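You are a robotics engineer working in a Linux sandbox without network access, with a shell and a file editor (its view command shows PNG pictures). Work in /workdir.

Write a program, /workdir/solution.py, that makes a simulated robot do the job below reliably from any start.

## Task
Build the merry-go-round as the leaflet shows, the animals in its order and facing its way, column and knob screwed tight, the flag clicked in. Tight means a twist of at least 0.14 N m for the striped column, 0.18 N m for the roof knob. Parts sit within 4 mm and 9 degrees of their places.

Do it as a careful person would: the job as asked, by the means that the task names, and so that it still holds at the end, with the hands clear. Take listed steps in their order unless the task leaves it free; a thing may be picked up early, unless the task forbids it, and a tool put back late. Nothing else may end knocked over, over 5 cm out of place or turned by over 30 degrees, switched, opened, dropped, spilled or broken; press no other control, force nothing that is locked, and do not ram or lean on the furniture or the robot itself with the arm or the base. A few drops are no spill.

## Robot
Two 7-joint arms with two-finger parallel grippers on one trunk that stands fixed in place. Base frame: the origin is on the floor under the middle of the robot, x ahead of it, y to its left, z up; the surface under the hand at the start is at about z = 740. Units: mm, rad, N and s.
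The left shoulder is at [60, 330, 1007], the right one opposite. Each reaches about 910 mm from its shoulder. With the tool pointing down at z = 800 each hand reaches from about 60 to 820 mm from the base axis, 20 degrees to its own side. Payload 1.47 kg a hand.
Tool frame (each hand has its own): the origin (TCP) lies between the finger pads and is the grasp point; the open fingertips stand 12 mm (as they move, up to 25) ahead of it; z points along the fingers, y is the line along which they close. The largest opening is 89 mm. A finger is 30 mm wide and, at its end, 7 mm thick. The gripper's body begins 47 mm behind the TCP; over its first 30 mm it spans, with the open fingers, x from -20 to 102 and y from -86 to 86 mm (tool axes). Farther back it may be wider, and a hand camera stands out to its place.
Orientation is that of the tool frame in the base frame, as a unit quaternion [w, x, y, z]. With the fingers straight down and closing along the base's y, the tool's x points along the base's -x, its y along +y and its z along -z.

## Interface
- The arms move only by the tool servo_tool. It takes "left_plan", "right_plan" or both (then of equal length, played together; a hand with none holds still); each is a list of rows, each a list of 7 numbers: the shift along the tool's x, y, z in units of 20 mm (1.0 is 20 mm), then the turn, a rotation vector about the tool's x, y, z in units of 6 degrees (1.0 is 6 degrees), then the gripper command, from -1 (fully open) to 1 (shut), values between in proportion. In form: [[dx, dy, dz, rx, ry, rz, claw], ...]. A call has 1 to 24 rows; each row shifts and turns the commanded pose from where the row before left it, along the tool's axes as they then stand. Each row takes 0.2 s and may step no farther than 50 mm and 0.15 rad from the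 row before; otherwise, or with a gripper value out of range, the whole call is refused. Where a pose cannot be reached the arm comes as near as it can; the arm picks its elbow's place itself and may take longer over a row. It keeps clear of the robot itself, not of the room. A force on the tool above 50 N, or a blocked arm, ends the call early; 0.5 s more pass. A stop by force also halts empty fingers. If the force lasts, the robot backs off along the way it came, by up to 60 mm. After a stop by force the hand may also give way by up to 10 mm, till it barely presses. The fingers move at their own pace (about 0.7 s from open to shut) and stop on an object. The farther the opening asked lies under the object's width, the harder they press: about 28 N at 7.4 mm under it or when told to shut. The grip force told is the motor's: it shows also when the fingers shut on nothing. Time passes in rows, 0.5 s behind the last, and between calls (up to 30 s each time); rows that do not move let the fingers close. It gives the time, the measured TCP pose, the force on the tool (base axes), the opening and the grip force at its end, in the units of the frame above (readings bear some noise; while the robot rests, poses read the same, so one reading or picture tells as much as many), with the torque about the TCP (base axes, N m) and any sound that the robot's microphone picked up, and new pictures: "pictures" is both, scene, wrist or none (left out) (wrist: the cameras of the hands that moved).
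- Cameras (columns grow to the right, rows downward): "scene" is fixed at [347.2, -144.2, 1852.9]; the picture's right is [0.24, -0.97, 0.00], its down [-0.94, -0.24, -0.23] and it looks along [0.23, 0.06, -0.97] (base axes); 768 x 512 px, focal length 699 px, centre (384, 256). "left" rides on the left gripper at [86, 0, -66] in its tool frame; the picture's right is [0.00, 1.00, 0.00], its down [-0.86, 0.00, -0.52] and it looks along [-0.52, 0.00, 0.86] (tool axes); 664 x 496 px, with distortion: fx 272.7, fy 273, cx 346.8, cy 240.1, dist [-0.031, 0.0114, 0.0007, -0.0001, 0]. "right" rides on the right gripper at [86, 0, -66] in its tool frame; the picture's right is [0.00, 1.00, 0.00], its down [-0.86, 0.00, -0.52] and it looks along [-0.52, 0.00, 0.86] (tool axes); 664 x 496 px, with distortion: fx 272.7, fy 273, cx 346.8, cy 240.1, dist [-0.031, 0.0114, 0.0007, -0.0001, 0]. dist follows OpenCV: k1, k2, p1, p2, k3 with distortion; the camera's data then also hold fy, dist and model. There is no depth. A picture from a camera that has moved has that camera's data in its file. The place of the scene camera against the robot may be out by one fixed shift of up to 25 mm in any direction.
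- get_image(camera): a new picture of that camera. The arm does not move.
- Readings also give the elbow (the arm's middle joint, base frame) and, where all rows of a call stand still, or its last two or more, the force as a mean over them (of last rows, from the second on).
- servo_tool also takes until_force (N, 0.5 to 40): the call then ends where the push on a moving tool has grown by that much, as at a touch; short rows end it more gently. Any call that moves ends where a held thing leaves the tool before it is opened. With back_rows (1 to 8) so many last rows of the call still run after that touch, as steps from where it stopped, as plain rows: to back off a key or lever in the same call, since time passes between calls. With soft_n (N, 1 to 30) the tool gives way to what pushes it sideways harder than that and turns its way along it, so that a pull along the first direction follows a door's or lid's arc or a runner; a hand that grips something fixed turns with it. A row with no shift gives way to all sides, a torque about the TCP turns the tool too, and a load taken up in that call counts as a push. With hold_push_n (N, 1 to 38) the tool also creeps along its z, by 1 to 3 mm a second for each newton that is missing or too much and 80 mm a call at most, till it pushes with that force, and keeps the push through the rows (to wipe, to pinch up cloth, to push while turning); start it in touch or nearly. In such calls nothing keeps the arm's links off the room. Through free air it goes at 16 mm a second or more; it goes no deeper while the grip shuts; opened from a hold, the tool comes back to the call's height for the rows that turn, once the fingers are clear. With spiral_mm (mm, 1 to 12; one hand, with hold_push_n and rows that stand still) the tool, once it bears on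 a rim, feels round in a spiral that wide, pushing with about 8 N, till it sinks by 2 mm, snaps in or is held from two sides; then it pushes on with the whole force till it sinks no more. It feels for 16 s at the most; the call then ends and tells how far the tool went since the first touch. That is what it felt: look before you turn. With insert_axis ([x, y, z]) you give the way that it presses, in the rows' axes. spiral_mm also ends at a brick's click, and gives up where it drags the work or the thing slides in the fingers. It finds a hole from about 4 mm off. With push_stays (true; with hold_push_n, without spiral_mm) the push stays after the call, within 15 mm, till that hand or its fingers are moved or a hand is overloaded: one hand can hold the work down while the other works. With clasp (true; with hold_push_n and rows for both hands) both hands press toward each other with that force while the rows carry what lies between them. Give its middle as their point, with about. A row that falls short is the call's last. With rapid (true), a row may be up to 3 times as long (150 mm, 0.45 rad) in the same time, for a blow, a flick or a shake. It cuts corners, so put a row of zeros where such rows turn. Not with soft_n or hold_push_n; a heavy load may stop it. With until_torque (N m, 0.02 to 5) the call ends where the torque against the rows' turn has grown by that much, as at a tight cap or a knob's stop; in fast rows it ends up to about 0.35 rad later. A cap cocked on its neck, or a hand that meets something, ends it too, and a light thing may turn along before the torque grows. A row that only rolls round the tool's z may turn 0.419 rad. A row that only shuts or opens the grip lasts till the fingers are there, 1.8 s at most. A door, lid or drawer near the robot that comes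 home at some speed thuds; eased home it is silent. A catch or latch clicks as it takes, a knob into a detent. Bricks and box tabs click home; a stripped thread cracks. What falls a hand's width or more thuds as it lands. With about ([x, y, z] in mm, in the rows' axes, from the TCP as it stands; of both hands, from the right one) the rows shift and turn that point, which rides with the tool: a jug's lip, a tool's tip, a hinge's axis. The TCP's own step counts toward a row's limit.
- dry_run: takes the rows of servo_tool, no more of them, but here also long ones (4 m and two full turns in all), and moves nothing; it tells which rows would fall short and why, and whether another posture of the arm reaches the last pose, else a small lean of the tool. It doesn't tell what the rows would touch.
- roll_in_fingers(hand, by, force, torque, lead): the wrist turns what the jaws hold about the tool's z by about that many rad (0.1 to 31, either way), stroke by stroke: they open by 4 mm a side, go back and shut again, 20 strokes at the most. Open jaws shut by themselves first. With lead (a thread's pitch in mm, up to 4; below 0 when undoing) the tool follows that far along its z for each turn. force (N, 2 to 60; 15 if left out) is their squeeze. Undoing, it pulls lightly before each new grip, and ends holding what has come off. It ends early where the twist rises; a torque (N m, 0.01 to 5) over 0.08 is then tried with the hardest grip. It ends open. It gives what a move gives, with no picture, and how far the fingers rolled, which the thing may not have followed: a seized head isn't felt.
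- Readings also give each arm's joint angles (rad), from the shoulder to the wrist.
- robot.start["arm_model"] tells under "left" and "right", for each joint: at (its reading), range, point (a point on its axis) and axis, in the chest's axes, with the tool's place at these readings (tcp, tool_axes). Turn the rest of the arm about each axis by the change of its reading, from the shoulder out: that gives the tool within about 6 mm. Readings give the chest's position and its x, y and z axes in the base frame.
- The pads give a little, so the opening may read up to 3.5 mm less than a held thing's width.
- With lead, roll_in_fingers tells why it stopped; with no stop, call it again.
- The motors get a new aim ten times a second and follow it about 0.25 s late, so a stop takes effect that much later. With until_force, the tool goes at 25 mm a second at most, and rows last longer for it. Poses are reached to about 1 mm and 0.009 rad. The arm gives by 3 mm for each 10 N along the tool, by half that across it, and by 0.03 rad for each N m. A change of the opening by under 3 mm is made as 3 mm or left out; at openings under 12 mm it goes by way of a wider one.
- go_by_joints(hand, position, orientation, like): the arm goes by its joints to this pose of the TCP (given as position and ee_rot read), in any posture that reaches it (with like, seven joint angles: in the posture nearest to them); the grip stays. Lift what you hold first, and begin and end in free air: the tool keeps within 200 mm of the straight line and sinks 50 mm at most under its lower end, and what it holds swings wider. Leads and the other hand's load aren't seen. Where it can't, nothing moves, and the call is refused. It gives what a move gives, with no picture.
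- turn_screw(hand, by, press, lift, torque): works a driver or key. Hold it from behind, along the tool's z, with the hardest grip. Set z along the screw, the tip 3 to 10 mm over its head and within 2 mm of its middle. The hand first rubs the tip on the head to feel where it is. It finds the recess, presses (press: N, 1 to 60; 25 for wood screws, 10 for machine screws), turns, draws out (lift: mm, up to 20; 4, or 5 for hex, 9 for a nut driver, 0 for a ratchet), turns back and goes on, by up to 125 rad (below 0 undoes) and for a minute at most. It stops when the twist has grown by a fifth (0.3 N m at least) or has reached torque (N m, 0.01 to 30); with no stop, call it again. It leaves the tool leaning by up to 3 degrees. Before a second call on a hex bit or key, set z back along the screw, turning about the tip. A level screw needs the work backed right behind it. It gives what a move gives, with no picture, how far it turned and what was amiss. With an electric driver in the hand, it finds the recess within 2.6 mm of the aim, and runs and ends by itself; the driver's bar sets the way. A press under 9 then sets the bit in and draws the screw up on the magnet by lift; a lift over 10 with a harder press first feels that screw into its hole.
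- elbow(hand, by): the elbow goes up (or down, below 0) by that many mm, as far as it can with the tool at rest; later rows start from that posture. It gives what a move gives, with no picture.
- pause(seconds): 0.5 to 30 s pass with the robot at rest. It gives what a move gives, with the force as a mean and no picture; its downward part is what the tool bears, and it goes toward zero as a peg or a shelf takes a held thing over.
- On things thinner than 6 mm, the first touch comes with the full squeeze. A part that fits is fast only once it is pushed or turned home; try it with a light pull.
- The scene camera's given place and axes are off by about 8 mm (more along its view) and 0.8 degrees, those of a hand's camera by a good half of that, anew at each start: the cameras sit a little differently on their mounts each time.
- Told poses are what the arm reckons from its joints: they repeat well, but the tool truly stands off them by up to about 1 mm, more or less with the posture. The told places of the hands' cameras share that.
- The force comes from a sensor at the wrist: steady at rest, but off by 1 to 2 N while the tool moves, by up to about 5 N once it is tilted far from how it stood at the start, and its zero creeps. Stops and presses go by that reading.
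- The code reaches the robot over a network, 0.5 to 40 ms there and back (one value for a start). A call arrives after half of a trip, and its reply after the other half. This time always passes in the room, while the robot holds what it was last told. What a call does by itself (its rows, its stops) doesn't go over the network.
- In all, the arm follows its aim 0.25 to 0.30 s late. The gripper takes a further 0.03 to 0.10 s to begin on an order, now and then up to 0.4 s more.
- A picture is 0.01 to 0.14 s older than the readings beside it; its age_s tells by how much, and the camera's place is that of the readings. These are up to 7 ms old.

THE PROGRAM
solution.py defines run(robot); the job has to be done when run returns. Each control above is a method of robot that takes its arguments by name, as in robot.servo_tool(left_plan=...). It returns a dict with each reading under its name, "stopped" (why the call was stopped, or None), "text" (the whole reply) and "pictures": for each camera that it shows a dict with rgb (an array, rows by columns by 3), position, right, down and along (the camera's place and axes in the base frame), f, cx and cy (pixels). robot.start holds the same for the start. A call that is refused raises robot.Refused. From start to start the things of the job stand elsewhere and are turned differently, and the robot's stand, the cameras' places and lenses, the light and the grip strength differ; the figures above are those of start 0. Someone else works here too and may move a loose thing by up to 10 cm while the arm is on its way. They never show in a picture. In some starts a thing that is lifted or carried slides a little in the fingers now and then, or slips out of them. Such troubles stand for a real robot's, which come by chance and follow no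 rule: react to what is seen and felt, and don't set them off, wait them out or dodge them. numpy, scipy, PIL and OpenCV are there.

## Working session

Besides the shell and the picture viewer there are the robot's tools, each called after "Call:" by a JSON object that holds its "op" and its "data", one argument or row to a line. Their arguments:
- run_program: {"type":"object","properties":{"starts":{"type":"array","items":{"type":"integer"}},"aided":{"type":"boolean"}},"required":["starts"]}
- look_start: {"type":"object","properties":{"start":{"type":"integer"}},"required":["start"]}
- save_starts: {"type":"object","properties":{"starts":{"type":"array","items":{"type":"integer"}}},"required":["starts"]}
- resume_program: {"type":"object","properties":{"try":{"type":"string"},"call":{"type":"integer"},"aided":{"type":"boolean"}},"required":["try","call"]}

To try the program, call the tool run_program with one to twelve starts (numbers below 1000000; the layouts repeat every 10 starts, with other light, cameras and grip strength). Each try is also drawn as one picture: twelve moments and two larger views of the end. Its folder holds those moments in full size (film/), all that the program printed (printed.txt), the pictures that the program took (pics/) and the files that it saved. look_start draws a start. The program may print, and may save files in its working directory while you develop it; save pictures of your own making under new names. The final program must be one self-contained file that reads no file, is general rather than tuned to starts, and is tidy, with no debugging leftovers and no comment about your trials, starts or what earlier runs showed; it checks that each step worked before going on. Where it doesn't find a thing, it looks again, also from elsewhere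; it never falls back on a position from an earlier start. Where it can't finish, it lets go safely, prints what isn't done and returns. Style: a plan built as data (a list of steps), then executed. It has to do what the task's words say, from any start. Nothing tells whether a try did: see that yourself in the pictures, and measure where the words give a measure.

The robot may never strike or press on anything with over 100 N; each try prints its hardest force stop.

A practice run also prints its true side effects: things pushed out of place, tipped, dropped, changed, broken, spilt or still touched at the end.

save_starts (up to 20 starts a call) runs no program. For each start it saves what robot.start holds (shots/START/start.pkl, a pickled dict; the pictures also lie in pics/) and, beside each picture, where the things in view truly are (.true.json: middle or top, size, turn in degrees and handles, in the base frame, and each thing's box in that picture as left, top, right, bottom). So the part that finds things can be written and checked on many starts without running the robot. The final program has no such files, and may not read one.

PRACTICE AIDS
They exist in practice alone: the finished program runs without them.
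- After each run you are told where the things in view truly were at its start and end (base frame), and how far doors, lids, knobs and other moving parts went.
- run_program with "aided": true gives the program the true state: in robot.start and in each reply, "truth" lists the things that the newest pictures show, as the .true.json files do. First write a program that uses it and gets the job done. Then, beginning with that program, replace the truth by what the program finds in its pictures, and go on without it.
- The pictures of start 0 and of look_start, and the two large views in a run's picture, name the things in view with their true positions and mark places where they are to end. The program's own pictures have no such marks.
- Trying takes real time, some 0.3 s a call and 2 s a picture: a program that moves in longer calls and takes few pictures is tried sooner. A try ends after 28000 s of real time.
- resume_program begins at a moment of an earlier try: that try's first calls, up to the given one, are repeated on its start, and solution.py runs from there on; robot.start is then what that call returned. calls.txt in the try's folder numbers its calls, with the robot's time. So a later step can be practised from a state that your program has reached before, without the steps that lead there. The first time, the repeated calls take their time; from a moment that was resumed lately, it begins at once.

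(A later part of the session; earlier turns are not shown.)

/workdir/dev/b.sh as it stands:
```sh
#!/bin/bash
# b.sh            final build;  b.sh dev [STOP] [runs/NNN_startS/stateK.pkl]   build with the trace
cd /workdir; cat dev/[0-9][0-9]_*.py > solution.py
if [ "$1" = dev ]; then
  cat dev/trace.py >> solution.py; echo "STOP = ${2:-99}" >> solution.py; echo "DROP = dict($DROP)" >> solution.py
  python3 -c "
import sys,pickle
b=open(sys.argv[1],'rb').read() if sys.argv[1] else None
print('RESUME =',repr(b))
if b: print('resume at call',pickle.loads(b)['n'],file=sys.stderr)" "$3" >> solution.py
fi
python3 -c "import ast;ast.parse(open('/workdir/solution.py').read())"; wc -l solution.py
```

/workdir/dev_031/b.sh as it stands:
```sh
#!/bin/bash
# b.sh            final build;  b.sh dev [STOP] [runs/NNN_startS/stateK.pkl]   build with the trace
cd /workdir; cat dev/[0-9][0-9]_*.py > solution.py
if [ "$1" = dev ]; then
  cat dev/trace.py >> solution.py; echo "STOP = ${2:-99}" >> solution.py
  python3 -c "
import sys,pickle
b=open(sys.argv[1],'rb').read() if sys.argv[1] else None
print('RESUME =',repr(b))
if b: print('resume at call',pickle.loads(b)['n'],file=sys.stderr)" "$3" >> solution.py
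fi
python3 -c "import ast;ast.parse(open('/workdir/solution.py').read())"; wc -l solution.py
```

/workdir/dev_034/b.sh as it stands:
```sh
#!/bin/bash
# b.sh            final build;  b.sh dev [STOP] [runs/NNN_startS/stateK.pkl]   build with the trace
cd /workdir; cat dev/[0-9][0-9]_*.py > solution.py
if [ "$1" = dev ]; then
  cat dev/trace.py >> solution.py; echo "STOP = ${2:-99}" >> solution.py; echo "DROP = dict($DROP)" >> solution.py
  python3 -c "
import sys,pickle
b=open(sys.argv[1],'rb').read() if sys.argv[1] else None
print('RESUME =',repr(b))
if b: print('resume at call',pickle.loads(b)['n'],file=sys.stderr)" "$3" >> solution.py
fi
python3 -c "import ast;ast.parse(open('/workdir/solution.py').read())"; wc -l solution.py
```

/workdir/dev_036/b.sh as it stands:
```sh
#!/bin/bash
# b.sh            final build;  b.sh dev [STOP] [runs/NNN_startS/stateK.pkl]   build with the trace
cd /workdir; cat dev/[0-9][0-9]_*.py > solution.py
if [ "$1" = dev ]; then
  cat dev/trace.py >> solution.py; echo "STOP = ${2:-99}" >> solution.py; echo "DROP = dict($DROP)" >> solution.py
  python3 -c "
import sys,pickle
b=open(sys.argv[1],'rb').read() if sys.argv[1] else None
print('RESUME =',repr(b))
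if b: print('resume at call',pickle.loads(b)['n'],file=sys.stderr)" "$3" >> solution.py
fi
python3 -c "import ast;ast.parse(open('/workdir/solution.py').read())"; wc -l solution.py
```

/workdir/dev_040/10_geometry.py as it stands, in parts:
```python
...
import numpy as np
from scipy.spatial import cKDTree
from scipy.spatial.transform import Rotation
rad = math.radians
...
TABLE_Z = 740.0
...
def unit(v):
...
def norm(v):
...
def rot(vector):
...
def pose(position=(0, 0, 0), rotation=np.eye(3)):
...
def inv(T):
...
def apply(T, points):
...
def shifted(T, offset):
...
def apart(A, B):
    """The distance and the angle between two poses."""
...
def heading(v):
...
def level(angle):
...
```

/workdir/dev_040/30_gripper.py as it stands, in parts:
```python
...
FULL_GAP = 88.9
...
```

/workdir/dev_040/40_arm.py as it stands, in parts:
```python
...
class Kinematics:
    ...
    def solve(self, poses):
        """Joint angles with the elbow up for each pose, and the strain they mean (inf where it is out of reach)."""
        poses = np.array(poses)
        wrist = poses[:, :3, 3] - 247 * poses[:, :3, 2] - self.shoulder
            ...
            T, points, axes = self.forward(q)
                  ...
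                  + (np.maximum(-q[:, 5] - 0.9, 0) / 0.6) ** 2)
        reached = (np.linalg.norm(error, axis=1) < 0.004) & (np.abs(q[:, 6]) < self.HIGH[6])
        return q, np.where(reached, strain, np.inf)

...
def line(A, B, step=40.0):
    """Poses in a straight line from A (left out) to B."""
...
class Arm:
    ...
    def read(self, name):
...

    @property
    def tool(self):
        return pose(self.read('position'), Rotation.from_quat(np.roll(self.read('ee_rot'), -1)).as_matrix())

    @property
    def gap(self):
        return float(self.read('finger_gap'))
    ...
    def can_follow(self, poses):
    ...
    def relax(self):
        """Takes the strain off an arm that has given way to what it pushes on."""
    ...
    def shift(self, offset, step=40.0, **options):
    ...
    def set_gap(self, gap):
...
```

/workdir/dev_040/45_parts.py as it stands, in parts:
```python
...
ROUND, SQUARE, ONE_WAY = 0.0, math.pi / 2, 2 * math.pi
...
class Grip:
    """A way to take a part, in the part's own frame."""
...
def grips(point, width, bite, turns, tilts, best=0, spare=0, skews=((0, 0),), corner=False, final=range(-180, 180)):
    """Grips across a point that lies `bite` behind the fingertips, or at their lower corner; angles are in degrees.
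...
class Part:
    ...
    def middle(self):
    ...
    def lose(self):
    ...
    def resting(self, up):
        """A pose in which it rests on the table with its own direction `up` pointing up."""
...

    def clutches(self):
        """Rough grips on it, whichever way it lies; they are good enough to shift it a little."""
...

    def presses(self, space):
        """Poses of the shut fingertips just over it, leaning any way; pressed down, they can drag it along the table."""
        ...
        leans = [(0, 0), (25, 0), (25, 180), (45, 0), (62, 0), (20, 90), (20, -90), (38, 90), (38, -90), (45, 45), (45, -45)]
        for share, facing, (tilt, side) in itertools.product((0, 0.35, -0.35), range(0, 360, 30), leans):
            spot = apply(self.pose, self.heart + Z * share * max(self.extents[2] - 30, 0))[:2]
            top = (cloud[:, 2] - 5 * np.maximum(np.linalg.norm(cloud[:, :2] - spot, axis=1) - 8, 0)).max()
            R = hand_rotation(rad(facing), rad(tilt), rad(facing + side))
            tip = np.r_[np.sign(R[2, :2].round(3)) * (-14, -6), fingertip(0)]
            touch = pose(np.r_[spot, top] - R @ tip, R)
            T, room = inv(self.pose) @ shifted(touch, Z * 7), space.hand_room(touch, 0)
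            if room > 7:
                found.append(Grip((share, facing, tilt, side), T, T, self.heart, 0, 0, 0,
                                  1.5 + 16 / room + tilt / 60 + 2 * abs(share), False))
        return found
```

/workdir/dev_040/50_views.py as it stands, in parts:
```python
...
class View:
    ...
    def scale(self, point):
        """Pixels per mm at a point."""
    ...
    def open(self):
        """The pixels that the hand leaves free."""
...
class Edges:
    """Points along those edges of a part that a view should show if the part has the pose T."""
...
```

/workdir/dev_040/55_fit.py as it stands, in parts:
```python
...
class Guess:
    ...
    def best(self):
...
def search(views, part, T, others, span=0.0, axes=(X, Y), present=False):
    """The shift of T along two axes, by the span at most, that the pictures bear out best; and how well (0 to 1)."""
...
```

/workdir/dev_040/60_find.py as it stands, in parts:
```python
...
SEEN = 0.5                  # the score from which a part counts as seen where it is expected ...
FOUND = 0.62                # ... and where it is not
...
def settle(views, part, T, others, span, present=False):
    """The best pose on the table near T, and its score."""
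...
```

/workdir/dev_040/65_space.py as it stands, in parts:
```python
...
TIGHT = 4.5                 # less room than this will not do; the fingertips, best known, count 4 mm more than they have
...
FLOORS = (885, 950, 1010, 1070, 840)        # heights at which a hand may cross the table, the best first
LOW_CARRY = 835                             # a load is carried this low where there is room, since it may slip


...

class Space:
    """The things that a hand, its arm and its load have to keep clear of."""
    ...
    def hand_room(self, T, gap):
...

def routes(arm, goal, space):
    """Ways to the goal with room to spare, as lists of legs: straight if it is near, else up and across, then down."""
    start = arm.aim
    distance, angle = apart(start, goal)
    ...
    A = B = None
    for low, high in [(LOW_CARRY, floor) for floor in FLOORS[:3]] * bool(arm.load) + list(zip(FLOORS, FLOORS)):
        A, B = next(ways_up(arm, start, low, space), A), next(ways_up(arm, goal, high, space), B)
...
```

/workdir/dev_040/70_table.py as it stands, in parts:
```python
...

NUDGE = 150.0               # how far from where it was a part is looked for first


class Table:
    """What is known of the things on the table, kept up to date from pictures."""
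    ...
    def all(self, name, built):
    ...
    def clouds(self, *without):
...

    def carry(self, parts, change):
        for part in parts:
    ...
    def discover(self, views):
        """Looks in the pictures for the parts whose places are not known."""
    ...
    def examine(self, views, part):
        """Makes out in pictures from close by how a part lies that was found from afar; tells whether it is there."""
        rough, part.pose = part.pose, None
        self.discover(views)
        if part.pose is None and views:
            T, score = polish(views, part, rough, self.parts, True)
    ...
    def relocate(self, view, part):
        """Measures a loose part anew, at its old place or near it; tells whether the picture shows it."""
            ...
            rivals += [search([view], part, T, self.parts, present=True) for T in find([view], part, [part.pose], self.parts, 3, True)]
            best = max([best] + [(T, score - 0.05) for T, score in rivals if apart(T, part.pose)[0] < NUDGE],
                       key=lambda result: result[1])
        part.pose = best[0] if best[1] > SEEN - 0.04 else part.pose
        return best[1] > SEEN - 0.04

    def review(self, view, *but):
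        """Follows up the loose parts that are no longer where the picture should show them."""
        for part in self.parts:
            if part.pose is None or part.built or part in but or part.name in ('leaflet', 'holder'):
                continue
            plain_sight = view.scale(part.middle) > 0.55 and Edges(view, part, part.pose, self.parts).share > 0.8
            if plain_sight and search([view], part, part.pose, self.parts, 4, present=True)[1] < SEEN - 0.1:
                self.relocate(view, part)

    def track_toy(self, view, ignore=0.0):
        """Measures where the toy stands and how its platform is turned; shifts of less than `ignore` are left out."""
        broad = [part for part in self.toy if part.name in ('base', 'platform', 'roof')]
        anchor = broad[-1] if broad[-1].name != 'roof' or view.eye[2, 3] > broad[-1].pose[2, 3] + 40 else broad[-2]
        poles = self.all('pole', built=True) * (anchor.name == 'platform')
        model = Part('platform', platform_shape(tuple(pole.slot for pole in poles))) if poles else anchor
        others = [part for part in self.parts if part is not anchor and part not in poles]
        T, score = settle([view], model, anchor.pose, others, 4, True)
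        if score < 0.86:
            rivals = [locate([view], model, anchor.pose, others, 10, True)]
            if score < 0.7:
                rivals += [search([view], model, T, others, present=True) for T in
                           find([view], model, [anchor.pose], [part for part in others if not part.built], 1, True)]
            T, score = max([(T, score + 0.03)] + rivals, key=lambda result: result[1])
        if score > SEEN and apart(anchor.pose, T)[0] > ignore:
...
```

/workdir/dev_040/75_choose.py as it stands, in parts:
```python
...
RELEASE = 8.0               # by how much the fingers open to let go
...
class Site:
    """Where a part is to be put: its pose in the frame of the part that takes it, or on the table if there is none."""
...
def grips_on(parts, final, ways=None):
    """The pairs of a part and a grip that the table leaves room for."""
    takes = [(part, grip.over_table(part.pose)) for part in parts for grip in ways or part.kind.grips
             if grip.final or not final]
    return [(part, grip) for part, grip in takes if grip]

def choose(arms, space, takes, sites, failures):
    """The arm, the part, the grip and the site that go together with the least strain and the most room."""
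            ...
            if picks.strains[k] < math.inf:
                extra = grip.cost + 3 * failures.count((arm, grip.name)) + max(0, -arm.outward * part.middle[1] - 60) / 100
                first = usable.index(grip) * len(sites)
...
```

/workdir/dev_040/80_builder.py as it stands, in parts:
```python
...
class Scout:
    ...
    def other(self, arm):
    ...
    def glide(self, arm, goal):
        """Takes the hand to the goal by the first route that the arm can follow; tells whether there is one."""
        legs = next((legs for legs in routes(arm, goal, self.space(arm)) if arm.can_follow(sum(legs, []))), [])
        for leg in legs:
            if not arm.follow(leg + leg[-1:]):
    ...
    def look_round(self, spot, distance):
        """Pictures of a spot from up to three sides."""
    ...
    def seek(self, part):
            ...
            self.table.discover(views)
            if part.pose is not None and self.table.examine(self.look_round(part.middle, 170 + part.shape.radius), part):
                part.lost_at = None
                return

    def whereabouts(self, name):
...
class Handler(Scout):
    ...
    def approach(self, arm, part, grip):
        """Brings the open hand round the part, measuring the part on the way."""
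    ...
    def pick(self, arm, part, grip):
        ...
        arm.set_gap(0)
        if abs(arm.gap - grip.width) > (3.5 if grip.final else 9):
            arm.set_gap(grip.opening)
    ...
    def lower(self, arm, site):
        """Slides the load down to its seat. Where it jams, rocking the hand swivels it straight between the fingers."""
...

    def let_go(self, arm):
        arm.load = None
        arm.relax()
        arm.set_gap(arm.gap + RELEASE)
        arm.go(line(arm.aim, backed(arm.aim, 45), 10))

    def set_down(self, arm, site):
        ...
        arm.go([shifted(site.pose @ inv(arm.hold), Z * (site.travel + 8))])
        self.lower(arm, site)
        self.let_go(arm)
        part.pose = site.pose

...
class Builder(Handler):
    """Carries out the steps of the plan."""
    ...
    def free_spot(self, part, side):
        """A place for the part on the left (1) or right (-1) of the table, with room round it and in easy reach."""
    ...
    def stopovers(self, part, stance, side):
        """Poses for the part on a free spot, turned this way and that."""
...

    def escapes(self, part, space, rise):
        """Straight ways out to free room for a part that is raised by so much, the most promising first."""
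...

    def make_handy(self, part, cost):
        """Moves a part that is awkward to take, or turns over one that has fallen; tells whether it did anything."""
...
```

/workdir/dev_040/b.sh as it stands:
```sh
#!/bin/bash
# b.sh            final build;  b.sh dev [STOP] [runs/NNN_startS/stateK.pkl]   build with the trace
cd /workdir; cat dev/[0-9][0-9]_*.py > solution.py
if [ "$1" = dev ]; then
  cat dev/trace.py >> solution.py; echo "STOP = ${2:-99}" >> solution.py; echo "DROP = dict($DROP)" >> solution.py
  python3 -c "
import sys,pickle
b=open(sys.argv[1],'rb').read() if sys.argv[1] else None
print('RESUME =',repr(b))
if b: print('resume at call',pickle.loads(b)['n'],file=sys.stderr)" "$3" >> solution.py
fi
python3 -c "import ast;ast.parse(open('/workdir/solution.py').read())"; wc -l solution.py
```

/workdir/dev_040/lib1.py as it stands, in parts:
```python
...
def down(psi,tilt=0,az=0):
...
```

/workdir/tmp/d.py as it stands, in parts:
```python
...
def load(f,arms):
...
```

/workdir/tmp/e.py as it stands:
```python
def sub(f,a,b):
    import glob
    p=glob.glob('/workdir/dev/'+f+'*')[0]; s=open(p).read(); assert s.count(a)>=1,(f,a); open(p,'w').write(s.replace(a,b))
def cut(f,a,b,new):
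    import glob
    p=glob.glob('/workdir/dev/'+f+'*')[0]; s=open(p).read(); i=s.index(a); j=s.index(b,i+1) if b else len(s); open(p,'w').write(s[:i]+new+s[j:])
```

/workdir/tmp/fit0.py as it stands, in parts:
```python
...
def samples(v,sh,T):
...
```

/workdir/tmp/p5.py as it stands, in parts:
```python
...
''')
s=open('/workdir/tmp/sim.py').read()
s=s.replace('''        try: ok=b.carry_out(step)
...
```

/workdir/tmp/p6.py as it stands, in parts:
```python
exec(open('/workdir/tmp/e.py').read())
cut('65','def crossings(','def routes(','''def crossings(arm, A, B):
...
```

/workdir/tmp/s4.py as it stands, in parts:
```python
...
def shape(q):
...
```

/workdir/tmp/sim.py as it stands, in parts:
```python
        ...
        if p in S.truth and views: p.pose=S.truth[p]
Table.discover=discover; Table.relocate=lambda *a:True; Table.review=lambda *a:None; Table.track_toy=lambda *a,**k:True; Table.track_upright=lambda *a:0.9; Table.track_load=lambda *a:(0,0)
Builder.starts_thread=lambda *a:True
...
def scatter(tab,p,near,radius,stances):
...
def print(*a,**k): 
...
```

View /workdir/tmp/a.png

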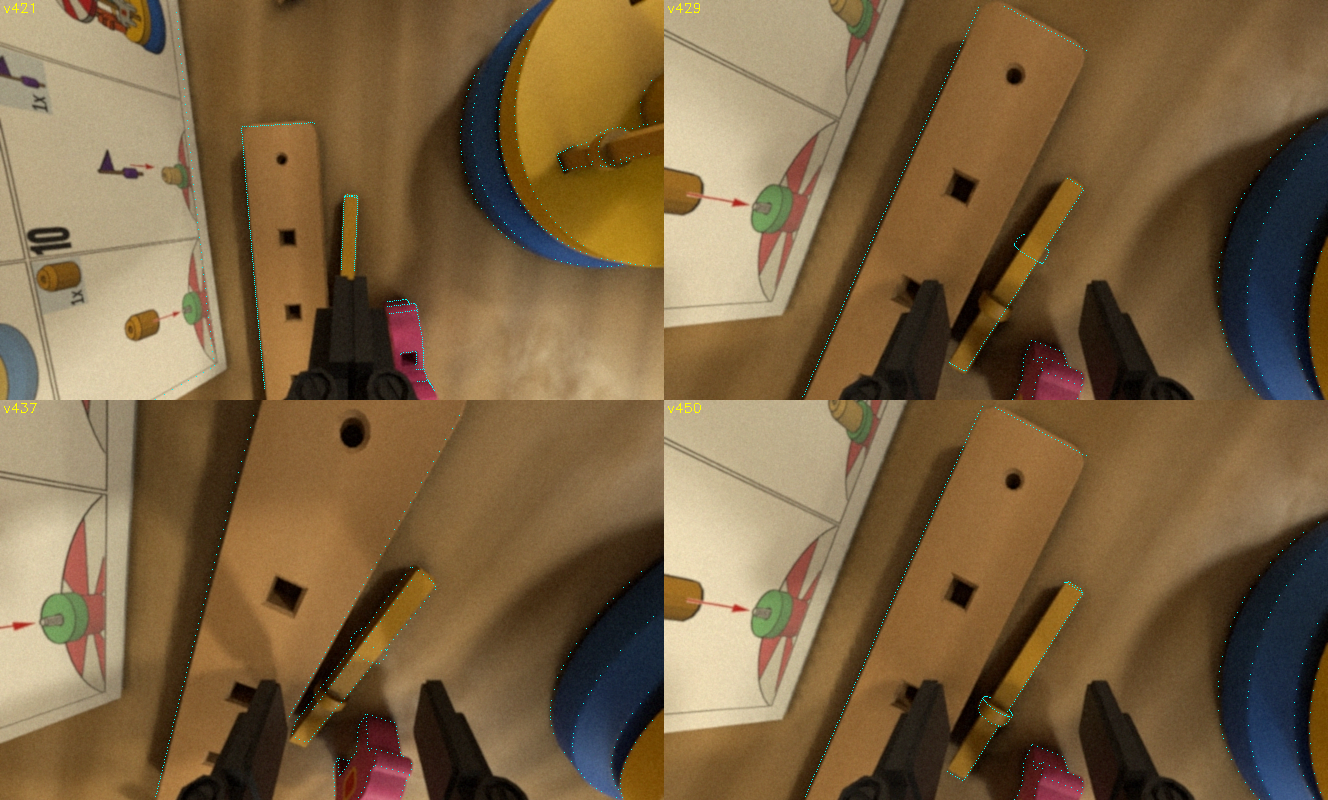

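```bash
cd /workdir && cat dev/20_mesh.py; sed -n 95,215p dev/50_views.py
```

```text
# ---------------------------------------------------------------------------------------------------- shapes

def lathe(profile, sides=48, phase=0.0):
    """Faces of a body of revolution; the profile (radius, height) runs from the bottom round the outside to the top."""
    angles = (np.arange(sides + 1) + phase) * 2 * math.pi / sides
    rings = [np.c_[r * np.cos(angles), r * np.sin(angles), np.full(sides + 1, z)] for r, z in profile]
    return [np.array([a[k], a[k + 1], b[k + 1], b[k]]) for a, b in zip(rings, rings[1:]) for k in range(sides)]


def bar(profile):
    """Like lathe, with a square section; the profile gives half widths."""
    return lathe([(r * math.sqrt(2), z) for r, z in profile], 4, 0.5)


def slab(outline, thickness):
    """Faces of an outline (x, z; anticlockwise) drawn out along y."""
    near, far = (np.array([(x, y, z) for x, z in outline], float) for y in (-thickness / 2, thickness / 2))
    return [near, far[::-1]] + [np.array([near[k], near[k - 1], far[k - 1], far[k]]) for k in range(len(near))]


def square_rim(corners):
    """The rim of an upright square hole (corners anticlockwise from above) as edges."""
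    corners = np.array(corners, float)
    top = unit(np.cross(corners[2] - corners[0], corners[3] - corners[1]))
    return [(corners[k - 1], corners[k], top, unit(np.cross(Z, corners[k] - corners[k - 1]))) for k in range(4)]


class Shape:
    """A polyhedron, kept as points along its edges (to match with pictures) and as triangles (to see what it hides)."""

    def __init__(self, faces, rims=()):
        sides, triangles, normals = {}, [], []
        for face in faces:
            normal = unit(np.cross(face, np.roll(face, -1, 0)).sum(0))
            keys = [tuple(np.round(p, 3)) for p in face]
            for k in range(len(face)):
                if keys[k - 1] != keys[k]:
                    sides.setdefault(frozenset((keys[k - 1], keys[k])), [face[k - 1], face[k]]).append(normal)
                if k > 1 and len({keys[0], keys[k - 1], keys[k]}) == 3:
                    triangles.append((face[0], face[k - 1], face[k]))
                    normals.append(normal)
        edges = [(*e[:3], e[-1]) for e in sides.values()]
        samples = []
        for number, (a, b, n1, n2) in enumerate(edges + list(rims)):
            count = max(1, round(norm(b - a) / 1.5))
            samples += [(*(a + (b - a) * (k + 0.5) / count), *unit(b - a), *n1, *n2, number >= len(edges))
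                        for k in range(count)]
        samples = np.array(samples)
        cells = np.round(samples[:, :3] / (6 if np.ptp(samples[:, 0]) > 150 else 3))
        self.cloud = samples[np.unique(cells, axis=0, return_index=True)[1], :3]
        bend = (samples[:, 6:9] * samples[:, 9:12]).sum(1)
        samples, bend = samples[bend < 0.9999], bend[bend < 0.9999]
        self.points, self.tangents, self.normals1, self.normals2 = (samples[:, k:k + 3] for k in (0, 3, 6, 9))
        self.sharp, self.rim = bend < 0.8, samples[:, 12] > 0
        self.triangles, self.normals = np.array(triangles), np.array(normals)
        self.corners = np.unique(np.round(self.triangles.reshape(-1, 3), 3), axis=0)
        self.middle = (self.corners.min(0) + self.corners.max(0)) / 2
        self.radius = float(np.linalg.norm(self.corners - self.middle, axis=1).max())


        return self.raw.astype(np.float32) * self.arm.gain

    @functools.lru_cache(maxsize=3)
    def hsv(self):
        hue, saturation, value = cv2.split(cv2.cvtColor(cv2.GaussianBlur(self.rgb, (0, 0), 0.6), cv2.COLOR_RGB2HSV))
        return hue, saturation + 0.0009 * (value - 150), value      # the light's glaze makes bright faces paler

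    def tint(self, names):
        """For each pixel, how well it matches one of these colours, from 0 to 1."""
        if len(names) > 1:
            return np.max([self.tint((name,)) for name in names], axis=0)
        inside = 0.5
        for channel, (low, high), blur, cyclic in zip(self.hsv(), COLOURS[names[0]], (4, 0.12, 25), (True, False, False)):
            off = np.abs(channel - (low + high) / 2)
            inside = np.minimum(inside, ((high - low) / 2 - (np.minimum(off, np.abs(360 - off)) if cyclic else off)) / blur)
        return np.maximum(inside + 0.5, 0)

    @functools.lru_cache(maxsize=5)
    def shade(self):
        return 100 * np.log(self.rgb + 25)

    @functools.lru_cache(maxsize=5)
    def contrast(self):
        """For each pixel, the tensor (xx, xy, yy) whose quadratic form is the squared contrast along a direction."""
        smooth = cv2.GaussianBlur(self.shade(), (0, 0), 0.8)
        dx, dy = (cv2.Sobel(smooth, -1, *order, scale=1 / 8) for order in ((1, 0), (0, 1)))
        return cv2.merge([cv2.transform(product, np.ones((1, 3))) for product in (dx * dx, dx * dy, dy * dy)])


def hidden(shape, T, eye, points):
    """Which of the points a shape at the pose T hides from the eye."""
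    eye, points = apply(inv(T), eye), apply(inv(T), points)
    rays, triangles = points - eye, shape.triangles - eye
    lengths = np.linalg.norm(rays, axis=1)
    miss = np.linalg.norm(np.cross(rays, shape.middle - eye), axis=1) / lengths
    near = np.flatnonzero((miss < shape.radius) & (lengths > norm(shape.middle - eye) - shape.radius))
    result = np.zeros(len(points), bool)
    if len(near):
        a, b, c = triangles[(triangles[:, 0] * shape.normals).sum(1) < 0].transpose(1, 0, 2)
        ab, bc, ca = (rays[near] @ np.cross(*pair).T for pair in ((a, b), (b, c), (c, a)))
        volume = (a * np.cross(b, c)).sum(1)
        share = volume / (ab + bc + ca + 1e-9)
        crossed = (ab * bc > 0) & (bc * ca > 0) & (share > 0) & (share < 1 - 1.0 / lengths[near, None])
        result[near] = crossed @ -np.sign(volume) > 0
    return result


class Edges:
    """Points along those edges of a part that a view should show if the part has the pose T."""

    def __init__(self, view, part, T, others, most=260):
        self.view, self.part, shape, eye = view, part, part.shape, view.eye[:3, 3]
        toward = unit(apply(inv(T), eye) - shape.points)
        f1, f2 = (toward * shape.normals1).sum(1), (toward * shape.normals2).sum(1)
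        outer = (f1 * f2 < 0) & ~shape.rim & (~shape.sharp | (np.maximum(f1, f2) > 0.1))
        index = np.flatnonzero(outer | (shape.sharp & ~shape.rim & (np.minimum(f1, f2) > 0.25)))
        stride = math.ceil(0.7 / view.scale(apply(T, shape.middle)))
        self.stride = max(math.ceil(len(index) / most), stride)
        index = np.r_[index[::self.stride], np.flatnonzero(shape.rim & (f1 > 0.2))[::stride]]
        index = index[~hidden(shape, T, eye, apply(T, shape.points[index]))]
        total, points = len(index), apply(T, shape.points[index])
        seen = view.shows(points) if total else np.zeros(0, bool)
        for other in others:
            if other is not part and other.pose is not None and seen.any():
                seen[seen] = ~hidden(other.shape, other.pose, eye, points[seen])
        index, self.points = index[seen], points[seen]
        self.share, self.own, self.outer = len(index) / max(total, 1), shape.points[index], outer[index]
        self.pixels, self.slopes = view.project(self.points), view.slopes(self.points)
        along, out = (np.einsum('nij,nj->ni', self.slopes, v[index] @ T[:3, :3].T)
                      for v in (shape.tangents, shape.normals1 + shape.normals2))
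        across = unit(along)[:, ::-1] * (1, -1)
        self.normals = across * np.where((across * out).sum(1) < 0, -1, 1)[:, None]
        self.plain = part.plain[index, None]
        self.weights = np.where(self.outer, 1.0, np.where(shape.rim[index], 0.6, 0.3))

    def __len__(self):
        return len(self.points)

    def tints(self, pixels):
        """How much the picture has of the part's colours just inside and just outside these places of the edges."""
        step = 1.7 * self.normals[:, None]
        tint = self.view.tint(self.part.kind.colours)
        return (np.where(self.plain, 1, sample(tint, pixels - step)),
                np.where(self.plain, 0.5, sample(tint, pixels + step)))

    def fits(self, shifts, present):
        """How well the picture bears out each point (0 to 1) after each of these shifts of the part.

        If the part is known to be present, its colours count less: they are not to be relied on in shade or glare.
        """
        pixels = self.pixels[:, None] + np.einsum('nij,sj->nsi', self.slopes, shifts)
        (nx, ny), (inside, outside) = self.normals.T, self.tints(pixels)
        squared = np.einsum('nsk,nk->ns', sample(self.view.contrast(), pixels), np.c_[nx * nx, 2 * nx * ny, ny * ny])
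        edge, either = np.abs(squared) / (np.abs(squared) + 30), np.maximum(inside, outside)
        fits = np.where(self.outer[:, None], inside * (0.7 * edge + 0.3 * (1 - outside)), either * (0.5 + 0.5 * edge))
        return 0.3 * fits + 0.7 * edge * (0.6 + 0.4 * np.where(self.outer[:, None], inside, either)) if present else fits

    def agreement(self, shifts, present):
        weights = np.maximum(self.weights, 0.7 * present)
        return weights @ self.fits(shifts, present) * self.weights.sum() / weights.sum()

    def match(self, reach):
        """Moves each pixel across its edge onto the picture's edge, and weighs it by how clear that is."""
        steps = np.arange(-reach - 1.5, reach + 1.6, 0.5)
        pixels = self.pixels[:, None] + steps[:, None] * self.normals[:, None]
        along = self.normals[:, None, ::-1] * (1, -1)
        shade = sum(sample(self.view.shade(), pixels + k * along, cv2.INTER_CUBIC) for k in (-1, 0, 1)) / 3
        rgb = np.exp(shade / 100)
        rise = np.linalg.norm(rgb[:, 4:] - rgb[:, :-4], axis=2)
        before, here, after, steps = rise[:, :-2], rise[:, 1:-1], rise[:, 2:], steps[3:-3]
        inside, outside = self.tints(pixels[:, 3:-3])
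        likely = 0.2 + np.where(self.outer[:, None], inside * (1.3 - outside), 0.5)
        merit = ((here >= before) & (here > after)) * here / (here + 25) * likely * np.exp(-(steps / reach) ** 2)
        best = np.arange(len(self)), merit.argmax(1)
        fine = 0.25 * (before[best] - after[best]) / np.minimum(before[best] - 2 * here[best] + after[best], -1e-6)
        self.pixels = self.pixels + (steps[best[1]] + fine.clip(-0.5, 0.5))[:, None] * self.normals
        self.weights = (merit[best] > 0) * np.clip((here[best] - 6) / 20, 0, 1) * np.minimum(likely[best] / 0.7, 1)
        return self
```

```bash
cd /workdir; cat > tmp/ed.py <<'E'
exec(open('/workdir/tmp/e.py').read())
sub('10','from scipy.spatial import cKDTree','from scipy.spatial import ConvexHull, cKDTree')
sub('20','''class Shape:
    """A polyhedron, kept as points along its edges (to match with pictures) and as triangles (to see what it hides)."""

    def __init__(self, faces, rims=()):
        sides, triangles, normals = {}, [], []
        for face in faces:
            normal = unit(np.cross(face, np.roll(face, -1, 0)).sum(0))
''','''def scatter(face, normal, step=4.0):
    """Points all over the inside of a face."""
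    along = unit(max(face - face[0], key=norm))
    axes = np.array([along, np.cross(normal, along)])
    flat = (face - face[0]) @ axes.T
    grid = itertools.product(*(np.arange(low, high, step) for low, high in zip(flat.min(0), flat.max(0))))
    return [face[0] + point @ axes for point in grid if cv2.pointPolygonTest(np.float32(flat), point, True) > step / 2]


class Shape:
    """A polyhedron, kept as points along its edges (to match with pictures), as triangles (to see what it hides) and as
    a cloud of points (to keep clear of it)."""

    def __init__(self, faces, rims=()):
        sides, triangles, normals, skin = {}, [], [], []
        for face in faces:
            normal = unit(np.cross(face, np.roll(face, -1, 0)).sum(0))
            skin += scatter(face, normal)
''')
sub('20','''        cells = np.round(samples[:, :3] / (6 if np.ptp(samples[:, 0]) > 150 else 3))
        self.cloud = samples[np.unique(cells, axis=0, return_index=True)[1], :3]
''','''        skin = np.vstack([samples[:, :3], *skin])
        cells = np.round(skin / (6 if np.ptp(skin[:, 0]) > 150 else 3))
        self.cloud = skin[np.unique(cells, axis=0, return_index=True)[1]]
''')
cut('45','    def clutches(self):','    def presses(self','''    def handles(self):
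        """Points along it by which to shift it, each with how far off its middle that is, as a share of its length."""
        shares = (0, 0.35, -0.35) if self.extents[2] > 50 else (0,)
        return [(apply(self.pose, self.heart + Z * share * (self.extents[2] - 30)), abs(share)) for share in shares]

    def clutches(self):
        """Rough grips on it, whichever way it lies; they are good enough to carry it to a better place."""
        found, cloud = [], apply(self.pose, self.shape.cloud)
        for (spot, off), turn in itertools.product(self.handles(), range(0, 360, 18)):
            frame = pose(np.r_[spot[:2], 0], rot(Z * (heading(self.pose[:, 2]) + rad(turn))))
            points = apply(inv(frame), cloud)
            points, frame = points[np.abs(points[:, 0]) < 22], inv(self.pose) @ frame
            (_, low, bottom), width = points.min(0), round(np.ptp(points[:, 1]))
            for height in sorted({bottom + 2, max(bottom + 2, spot[2] - 6)}) if width < FULL_GAP - 14 else ():
                found += [replace(grip, name=('clutch', turn % 180), tool=frame @ grip.tool, pick=frame @ grip.pick,
                                  point=apply(frame, grip.point), cost=grip.cost + width / 15 + 2 * off + (height > bottom + 2))
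                          for grip in grips((0, low + width / 2, height), width, 0, (0,), (0, 25, 42, 55, -25),
                                            spare=20, corner=True, final=())]
        return found

''')
sub('45','''        for share, facing, (tilt, side) in itertools.product((0, 0.35, -0.35), range(0, 360, 30), leans):
            spot = apply(self.pose, self.heart + Z * share * max(self.extents[2] - 30, 0))[:2]
            top = (cloud[:, 2] - 5 * np.maximum(np.linalg.norm(cloud[:, :2] - spot, axis=1) - 8, 0)).max()
''','''        for (spot, off), facing, (tilt, side) in itertools.product(self.handles(), range(0, 360, 30), leans):
            top = (cloud[:, 2] - 5 * np.maximum(np.linalg.norm((cloud - spot)[:, :2], axis=1) - 8, 0)).max()
''')
sub('45','touch = pose(np.r_[spot, top] - R @ tip, R)','touch = pose(np.r_[spot[:2], top] - R @ tip, R)')
sub('45','''                found.append(Grip((share, facing, tilt, side), T, T, self.heart, 0, 0, 0,
                                  1.5 + 16 / room + tilt / 60 + 2 * abs(share), False))
''','''                found.append(Grip(('press',), T, T, self.heart, 0, 0, 0, 1.5 + 16 / room + tilt / 60 + 2 * off, False))
''')
cut('80','    def escapes(self','    def make_handy(self','''    def escapes(self, part, space):
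        """Straight ways along the table that take a part out into free room, the most promising first."""
        cloud, spot = apply(part.pose, part.shape.cloud), self.free_spot(part, np.sign(part.middle[1]))
        outline, (low, high) = cloud[ConvexHull(cloud[:, :2]).vertices, :2], np.percentile(cloud[:, 2], (0, 100)) + 3
        things = space.points[(space.points[:, 2] < high) & (np.linalg.norm(space.points - part.middle, axis=1) < 350)]
        limits = np.where(things[:, 2] < low, math.inf, np.maximum(depths(outline, things) + 1, -6))
        rolls = part.kind.period == ROUND and abs(part.pose[2, 2]) < 0.5
        angles, ways = [angle for angle in range(0, 360, 9) if not rolls or angle % 180 in (0, 9, 18, 162, 171)], []
        for length, angle in itertools.product(range(40, 201, 20), angles):
            way = length * level(heading(part.pose[:, 2]) + rad(angle))
            room = -depths(outline + way[:2], things).max(initial=-50)
            gain = norm(part.middle[:2] - spot) - norm(part.middle[:2] + way[:2] - spot)
            if room > 8 and gain > -60 and (depths(np.vstack([outline, outline + way[:2]]), things) < limits).all():
                ways.append((4 * room + gain - length / 3, angle, way))
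        ways.sort(key=lambda option: -option[0])
        return [way for k, (_, angle, way) in enumerate(ways) if sum(other[1] == angle for other in ways[:k]) % 4 == 0]

    def drag(self, arm, part, press, way):
        self.approach(arm, part, press)
        if not arm.shift(-Z * 12, 0.8, until_force=3) and arm.shift(-Z * 2.5):
            arm.shift(way, 6, until_force=12)
        arm.shift(Z * 8, 2)
        self.let_go(arm)
        part.pose = shifted(part.pose, way)

    def haul(self, part):
        """Gets a part out into free room, in a rough grip or under the fingertips; tells whether a hand could get at it."""
        space = Space(self.table.clouds(part))
        spots = self.stopovers(part, part.resting(part.pose[2, :3]), np.sign(part.middle[1]))
        choice, presses = self.best(grips_on([part], False, part.clutches()), spots), part.presses(space)
        for way in self.escapes(part, space)[:10] if presses else ():
            poses = line(part.pose, shifted(part.pose, way), 10)
            rival = self.best(grips_on([part], False, presses), [Site(None, poses[-1])])
            if rival.arm and min(space.hand_room(T @ rival.grip.pick, 0) for T in poses) > TIGHT:
                choice = min(choice, rival, key=lambda choice: choice.cost)
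                break
        if not choice.arm:
            return False
        self.failures.append((choice.arm, choice.grip.name))
        if choice.grip.width:
            self.pick(choice.arm, part, choice.grip)
            self.set_down(choice.arm, choice.site)
        else:
            self.drag(choice.arm, part, choice.grip, choice.site.pose[:3, 3] - part.pose[:3, 3])
        part.lose()
        return True

''')
sub('65','class Space:','''def depths(outline, points):
    """How deep, seen from above, each of the points lies inside the convex hull of an outline."""
    sides = ConvexHull(outline).equations
    return -(points[:, :2] @ sides[:, :2].T + sides[:, 2]).max(1)


class Space:''')
sub('75','for grip in ways or part.kind.grips\n             if grip.final','for grip in (part.kind.grips if ways is None else ways)\n             if grip.final')
sub('80','(3.5 if grip.final else 9)','(3.5 if grip.final else 16)')
sub('80','''    def let_go(self, arm):
        arm.load = None
        arm.relax()
        arm.set_gap(arm.gap + RELEASE)
''','''    def let_go(self, arm, opening=0.0):
        arm.load = None
        arm.relax()
        arm.set_gap(max(arm.gap + RELEASE, opening))
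''')
sub('80','''        self.lower(arm, site)
        self.let_go(arm)
''','''        self.lower(arm, site)
        self.let_go(arm, arm.grip.opening - 4)
''')
# neighbours
sub('70','''            best = max([best] + [(T, score - 0.05) for T, score in rivals if apart(T, part.pose)[0] < NUDGE],
                       key=lambda result: result[1])
        part.pose = best[0] if best[1] > SEEN - 0.04 else part.pose
''','''            best = max([best] + [(T, score - 0.05) for T, score in rivals if apart(T, part.pose)[0] < NUDGE],
                       key=lambda result: result[1] - 0.04 * apart(result[0], part.pose)[1])
        part.pose = best[0] if best[1] > SEEN - 0.04 else part.pose
''')
cut('70','    def review(self','    def track_toy(self','''    def review(self, view, *but):
        """Follows up the loose parts that are no longer where the picture should show them."""
        for part in self.loose:
            limit = SEEN - 0.1 if part.name == 'pole' else FOUND
            if (part not in but and view.scale(part.middle) > 0.55 and Edges(view, part, part.pose, self.parts).share > 0.8
                    and search([view], part, part.pose, self.parts, 4, present=True)[1] < limit):
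                self.relocate(view, part)

    def check_neighbours(self, views, fallen):
        """A part that falls may push others aside or topple them."""
        for part in self.loose:
            clear = [view for view in views if Edges(view, part, part.pose, self.parts).share > 0.6]
            if part is fallen or len(clear) < 2:
                continue
            place, (T, score) = part.pose, settle(clear, part, part.pose, self.parts, 3, True)
            if score > (SEEN if part.racked else 0.7):
                part.pose = T
                continue
            part.lose()
            self.discover(views)
            part.pose = place if part.pose is None else part.pose

''')
sub('70','''    @property
    def missing(self):''','''    @property
    def loose(self):
        return [part for part in self.parts if part.pose is not None and part.kind.grips and not part.built]

    @property
    def missing(self):''')
sub('80','''            if part.pose is not None and self.table.examine(self.look_round(part.middle, 170 + part.shape.radius), part):
                part.lost_at = None
                return
''','''            views = [] if part.pose is None else self.look_round(part.middle, 170 + part.shape.radius)
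            if self.table.examine(views, part):
                part.lost_at = None
                return self.table.check_neighbours(views, part)
''')
sub('70','''        rough, part.pose = part.pose, None
        self.discover(views)
''','''        rough, part.pose = part.pose, None
        self.discover(views)
''')
sub('75','max(0, -arm.outward * part.middle[1] - 60) / 100','crossing(arm, part)')
sub('75','def choose(arms','''def crossing(arm, part):
    """What it costs an arm to reach over to the other's side; close to the robot, the other arm is in the way there."""
    x, across = part.middle[0], -arm.outward * part.middle[1]
    return max(0, across - 60) / 100 + max(0, across - 0.55 * x) / 8


def choose(arms''')
E
python3 tmp/ed.py && dev/b.sh && grep -h -B1 'no free way' runs/036_start6[36]/log.txt runs/040_start73/log.txt | cut -c1-200 | head
```

```text
2260 solution.py
 600  dry right hand would fall short: row 18, 19 (row 18: the arm would meet the other arm; short by 18.0 mm and 0.035 rad; no clear posture reaches the last pose from here; it does with the tool tur
 600  travel failed R [ 380 -400 1100]z[ 4  7 -6]x[3 5 8] [269 338 853]z[ 6  0 -8]x[8 0 6] [-0.7 -0.5 -0.2  2.4  0.9  1.6 -1.9] the right hand has no free way
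 600  !! Trouble the right hand has no free way
--
 613  dry right hand would fall short: row 20, 21, 22 (row 20: the arm would meet the other arm; short by 5.0 mm and 0.0 rad; no clear posture reaches the last pose from here; it does with the tool tu
 613  travel failed R [ 380 -400 1100]z[ 4  7 -6]x[3 5 8] [268 318 851]z[ 6  2 -8]x[ 8 -2  6] [-0.7 -0.5 -0.2  2.4  0.9  1.6 -1.9] the right hand has no free way
 613  !! Trouble the right hand has no free way
--
 641  dry right hand would fall short: row 21 (row 21: the arm would meet the other arm; short by 22.0 mm and 0.0 rad; no clear posture reaches the last pose from here; it does with the tool turned by
 641  travel failed R [ 380 -400 1100]z[ 4  7 -6]x[3 5 8] [321 200 853]z[ 6  0 -8]x[8 0 6] [-0.7 -0.5 -0.1  2.4  0.8  1.6 -1.9] the right hand has no free way
```

```bash
cd /workdir && export OMP_NUM_THREADS=1; cat > tmp/ed.py <<'E'
exec(open('/workdir/tmp/e.py').read())
cut('75','def crossing(arm','def choose(arms','')
sub('75','crossing(arm, part)','max(0, -arm.outward * part.middle[1] - 60) / 100')
sub('40','''        reached = (np.linalg.norm(error, axis=1) < 0.004) & (np.abs(q[:, 6]) < self.HIGH[6])
''','''        from_other_shoulder = np.linalg.norm(points[:, 5:, :2] - self.shoulder[:2] * (1, -1), axis=2).min(1)
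        reached = (np.linalg.norm(error, axis=1) < 0.004) & (np.abs(q[:, 6]) < self.HIGH[6]) & (from_other_shoulder > 190)
''')
# adaptive carry height
sub('65','''LOW_CARRY = 835                             # a load is carried this low where there is room, since it may slip
''','')
sub('65','''def routes(arm, goal, space):
    """Ways to the goal with room to spare, as lists of legs: straight if it is near, else up and across, then down."""
''','''def routes(arm, goal, space, carry):
    """Ways to the goal with room to spare, as lists of legs: straight if it is near, else up and across, then down.

    A load may slip, so it sets out at one of the low heights in `carry` if there is room for that.
    """
''')
sub('65','[(LOW_CARRY, floor) for floor in FLOORS[:3]] * bool(arm.load) + list(zip(FLOORS, FLOORS))','[*itertools.product(carry, (*carry[:1], *FLOORS[:3])), *zip(FLOORS, FLOORS)]')
sub('80','''        legs = next((legs for legs in routes(arm, goal, self.space(arm)) if arm.can_follow(sum(legs, []))), [])
''','''        carry = sorted({self.table.headroom(arm.load, line(arm.aim, goal)), OVER_ALL}) if arm.load else []
        legs = next((legs for legs in routes(arm, goal, self.space(arm), carry) if arm.can_follow(sum(legs, []))), [])
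''')
sub('70','''    def carry(self, parts, change):''','''    def headroom(self, load, way):
        """The height at which a load passes over the loose parts along a way, even if they have been moved since."""
        near = [part for part in self.loose if part is not load and not part.racked
                and min(norm(T[:2, 3] - part.middle[:2]) for T in way) < 100 + part.shape.radius + load.shape.radius]
        top = max((apply(part.pose, part.shape.corners)[:, 2].max() for part in near), default=TABLE_Z + 15)
        return OVER_ALL if self.missing else min(OVER_ALL, top + 20)

    def carry(self, parts, change):''')
sub('70','''is looked for first
''','''is looked for first
OVER_ALL = TABLE_Z + 95     # the height that clears every loose part
''')
E
python3 tmp/ed.py && dev/b.sh; cat > tmp/g1.py <<'E'
# which haul would be chosen in a saved state
import os; os.environ['UPTO']='99'
exec(open('/workdir/tmp/d.py').read())
start=pickle.load(open('/workdir/shots/0/start.pkl','rb'))
class R: pass
def B(run,n):
    if n<0: n=max(int(os.path.basename(f)[1:-4]) for f in glob.glob(f'/workdir/runs/{run}*/v*.pkl'))
    r=R(); r.start=start; b=Builder(r); p=pickle.load(open(glob.glob(f'/workdir/runs/{run}*/v{n}.pkl')[0],'rb'))
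    for part,q in zip(b.table.parts,p['parts']): part.pose,part.built,part.slot=q[1:]
    return b
if __name__=='__main__':
  for run,n,name in (('036_start60',333,'pole'),('036_start65',327,'pole'),('036_start61',196,'column'),('036_start63',812,'knob'),('036_start68',710,'lion'),('040_start76',421,'pole'),('040_start77',-1,'pole')):
    b=B(run,n); part=b.table.all(name,False)[0]; t=time.time()
    def ap(arm,part,grip):
        f=sys._getframe(2).f_locals; c=f['choice']; r=f.get('rival'); print(round(c.cost,1),c.arm.side,c.grip.name,c.grip.width,apply(c.site.pose,part.heart).round(),'drag',r and round(r.cost,1),len(b.escapes(part,f['space']))); raise Trouble
    b.approach=ap
    print(run,part.middle.round(),end=' ')
    try: print(b.haul(part))
    except Trouble: pass
    print(round(time.time()-t,1),'s')
E
python3 tmp/g1.py
```

```text
2266 solution.py
036_start60 [681.  56. 749.] 4.5 left ('press',) 0 [664.  92. 749.] drag 4.5 10
4.4 s
036_start65 [544.  70. 748.] 5.2 right ('press',) 0 [392. 121. 748.] drag 5.2 46
6.1 s
036_start61 [ 816. -230.  756.] 3.8 right ('press',) 0 [ 836. -307.  756.] drag 3.8 9
1.9 s
036_start63 [ 714. -144.  753.] 3.2 right ('press',) 0 [ 552. -261.  753.] drag 3.2 51
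2.3 s
036_start68 [800. 340. 763.] 3.2 left ('press',) 0 [865. 293. 763.] drag 3.2 10
2.2 s
040_start76 [702.  92. 748.] 4.6 left ('press',) 0 [663.  22. 748.] drag 4.6 12
3.4 s
040_start77 [759. -78. 748.] 3.9 right ('press',) 0 [750. -39. 748.] drag 3.9 2
2.6 s
```

```bash
cd /workdir && export OMP_NUM_THREADS=1; cat > tmp/ed.py <<'E'
exec(open('/workdir/tmp/e.py').read())
cut('80','    def drag(self','    def make_handy(self','''    def best_clutch(self, part):
        """The best choice for carrying a part to a free spot in a rough grip."""
        spots = self.stopovers(part, part.resting(part.pose[2, :3]), np.sign(part.middle[1]))
        return self.best(grips_on([part], False, part.clutches()), spots[::2])

    def drags(self, part):
        """Choices for dragging a part under the fingertips; their costs count how hard it is to take afterward."""
        start, space = part.pose, Space(self.table.clouds(part))
        takes = grips_on([part], False, part.presses(space))
        for way in self.escapes(part, space)[:12]:
            poses = line(start, shifted(start, way), 10)
            choice = self.best(takes, [Site(None, poses[-1])])
            if choice.arm and min(space.hand_room(T @ choice.grip.pick, 0) for T in poses) > TIGHT:
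                part.pose = poses[-1]
                choice.cost += min(self.best_clutch(part).cost, 15) / 3
                part.pose = start
                yield choice

    def drag(self, arm, part, press, way):
        self.approach(arm, part, press)
        if not arm.shift(-Z * 12, 0.8, until_force=3) and arm.shift(-Z * 2.5):
            arm.shift(way, 6, until_force=12)
        arm.shift(Z * 8, 2)
        self.let_go(arm)
        part.pose = shifted(part.pose, way)

    def haul(self, part):
        """Gets a part out into free room, carried or dragged; tells whether a hand could get at it."""
        choice = min([self.best_clutch(part), *itertools.islice(self.drags(part), 5)], key=lambda choice: choice.cost)
        if not choice.arm:
            return False
        self.failures.append((choice.arm, choice.grip.name))
        if choice.grip.width:
            self.pick(choice.arm, part, choice.grip)
            self.set_down(choice.arm, choice.site)
        else:
            self.drag(choice.arm, part, choice.grip, choice.site.pose[:3, 3] - part.pose[:3, 3])
        part.lose()
        return True

''')
E
python3 tmp/ed.py && dev/b.sh; python3 - <<'E'
s=open('/workdir/tmp/g1.py').read()
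s=s.replace("""r=f.get('rival'); ""","").replace(""",'drag',r and round(r.cost,1),len(b.escapes(part,f['space'])))""",""",'clutch',round(b.best_clutch(part).cost,1),[(round(c.cost,1),*apply(c.site.pose,part.heart)[:2].round().tolist()) for c in itertools.islice(b.drags(part),5)],end=' ')""")
open('/workdir/tmp/g1.py','w').write(s)
E
python3 tmp/g1.py
```

```text
2276 solution.py
036_start60 [681.  56. 749.] 4.8 left ('press',) 0 [667. 175. 749.] clutch inf [(np.float64(5.8), 664.0, 92.0), (np.float64(6.1), 670.0, 95.0), (np.float64(7.8), 667.0, 175.0), (np.float64(5.8), 659.0, 89.0), (np.float64(5.8), 654.0, 85.0)] 19.7 s
036_start65 [544.  70. 748.] 5.8 right ('press',) 0 [404.  71. 748.] clutch 9.5 [(np.float64(9.0), 392.0, 121.0), (np.float64(8.9), 386.0, 97.0), (np.float64(9.0), 402.0, 144.0), (np.float64(9.5), 354.0, 134.0), (np.float64(8.7), 404.0, 71.0)] 21.7 s
036_start61 [ 816. -230.  756.] 4.7 right ('press',) 0 [ 738. -167.  756.] clutch inf [(np.float64(8.6), 836.0, -307.0), (np.float64(9.0), 848.0, -303.0), (np.float64(9.0), 831.0, -288.0), (np.float64(10.2), 859.0, -297.0), (np.float64(7.7), 738.0, -167.0)] 11.2 s
036_start63 [ 714. -144.  753.] 3.6 right ('clutch', 90) 29 [ 380. -220.  752.] clutch 4.0 [(np.float64(4.2), 552.0, -261.0), (np.float64(4.2), 573.0, -285.0), (np.float64(4.2), 629.0, -229.0), (np.float64(4.2), 608.0, -290.0), (np.float64(4.2), 644.0, -241.0)] 11.9 s
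036_start68 [800. 340. 763.] 5.7 left ('press',) 0 [860. 330. 763.] clutch 8.2 [(np.float64(8.8), 865.0, 293.0), (np.float64(9.1), 872.0, 303.0), (np.float64(9.1), 877.0, 315.0), (np.float64(8.7), 860.0, 330.0), (np.float64(8.7), 860.0, 340.0)] 11.4 s
040_start76 [702.  92. 748.] 5.3 left ('press',) 0 [675. -45. 748.] clutch inf [(np.float64(6.6), 663.0, 22.0), (np.float64(6.8), 668.0, -2.0), (np.float64(6.1), 675.0, -45.0), (np.float64(6.2), 687.0, 14.0), (np.float64(6.6), 654.0, -39.0)] 16.1 s
040_start77 [759. -78. 748.] 5.6 right ('press',) 0 [756. -38. 748.] clutch 8.8 [(np.float64(6.0), 750.0, -39.0), (np.float64(6.0), 756.0, -38.0)] 7.7 s
```

```bash
cd /workdir && export OMP_NUM_THREADS=1; python3 - <<'E'
exec(open('/workdir/tmp/e.py').read())
sub('80','choice.cost += min(self.best_clutch(part).cost, 15) / 3','choice.cost = choice.cost / 2 + min(self.best_clutch(part).cost, 15)')
s=open('/workdir/tmp/sim.py').read().replace("Table.review=lambda *a:None;","Table.review=Table.check_neighbours=lambda *a:None;"); open('/workdir/tmp/sim.py','w').write(s)
E
dev/b.sh; W=420 tmp/two.sh fh 0 9
```

```text
2276 solution.py
0 ok {'relay True': 2, 'spin': 1} worst inf rows 2551 82s
    bear 51:69/110 plat 40:83/112 colu 54:67/111 pole 194:111/270 pony 52:130/270 elep 72:122/270 rabb 60:110/270 lion 73:99/270 roof 42:180/253 crow 45:149/262 knob 108:149/270 flag 108:152/270
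2 ok {'relay True': 1, 'spin': 2} worst inf rows 2322 76s
    bear 51:69/110 plat 40:80/106 colu 57:65/111 pole 184:83/145 pony 82:106/210 elep 83:148/270 rabb 63:111/210 lion 52:137/210 roof 46:187/257 crow 48:149/262 knob 42:159/259 flag 74:113/270
4 ok {} worst 4.0 rows 2201 64s
    bear 46:69/110 plat 38:85/145 colu 62:81/145 pole 217:96/270 pony 70:142/210 elep 68:119/270 rabb 71:100/270 lion 75:122/210 roof 42:190/270 crow 45:152/262 knob 42:151/259 flag 53:168/270
6 ok {'relay True': 1} worst inf rows 2302 66s
    bear 49:71/101 plat 36:78/105 colu 107:60/111 pole 201:78/145 pony 79:141/210 elep 90:152/270 rabb 43:116/210 lion 56:102/210 roof 48:200/270 crow 49:166/260 knob 42:159/259 flag 68:228/330
8 ok {'haul True': 1} worst 4.2 rows 2482 75s
    bear 50:68/101 plat 40:86/145 colu 57:75/111 pole 233:114/270 pony 62:124/270 elep 81:104/270 rabb 76:137/210 lion 64:101/210 roof 42:190/270 crow 42:149/262 knob 39:167/259 flag 101:149/261
1 ok {'swing': 1} worst 5.7 rows 2303 81s
    bear 39:70/110 plat 40:80/103 colu 50:68/111 pole 256:111/270 pony 59:115/210 elep 64:109/210 rabb 87:126/210 lion 105:139/270 roof 44:193/270 crow 51:149/262 knob 49:161/259 flag 67:207/270
3 ok {} worst 6.0 rows 2243 70s
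    bear 43:69/110 plat 41:86/145 colu 51:67/111 pole 214:105/270 pony 74:132/210 elep 72:84/210 rabb 58:112/210 lion 53:103/210 roof 48:200/270 crow 48:149/262 knob 41:169/270 flag 53:181/261
5 ok {'swing': 1} worst 4.0 rows 2272 72s
    bear 52:65/111 plat 39:86/145 colu 84:161/317 pole 202:102/270 pony 73:126/210 elep 67:125/270 rabb 67:152/270 lion 78:116/210 roof 45:195/270 crow 43:176/253 knob 46:148/259 flag 85:218/270
7 ok {'spin': 4} worst 4.0 rows 2747 84s
    bear 48:71/101 plat 41:83/145 colu 65:67/111 pole 276:106/210 pony 73:152/270 elep 79:140/270 rabb 99:117/210 lion 62:108/210 roof 44:179/252 crow 50:167/270 knob 47:168/270 flag 46:139/238
9 ok {} worst 4.7 rows 2270 67s
    bear 45:76/145 plat 44:84/145 colu 81:90/210 pole 263:88/210 pony 70:110/210 elep 61:113/270 rabb 73:138/210 lion 85:155/270 roof 44:179/252 crow 55:150/262 knob 37:165/259 flag 66:206/273
```

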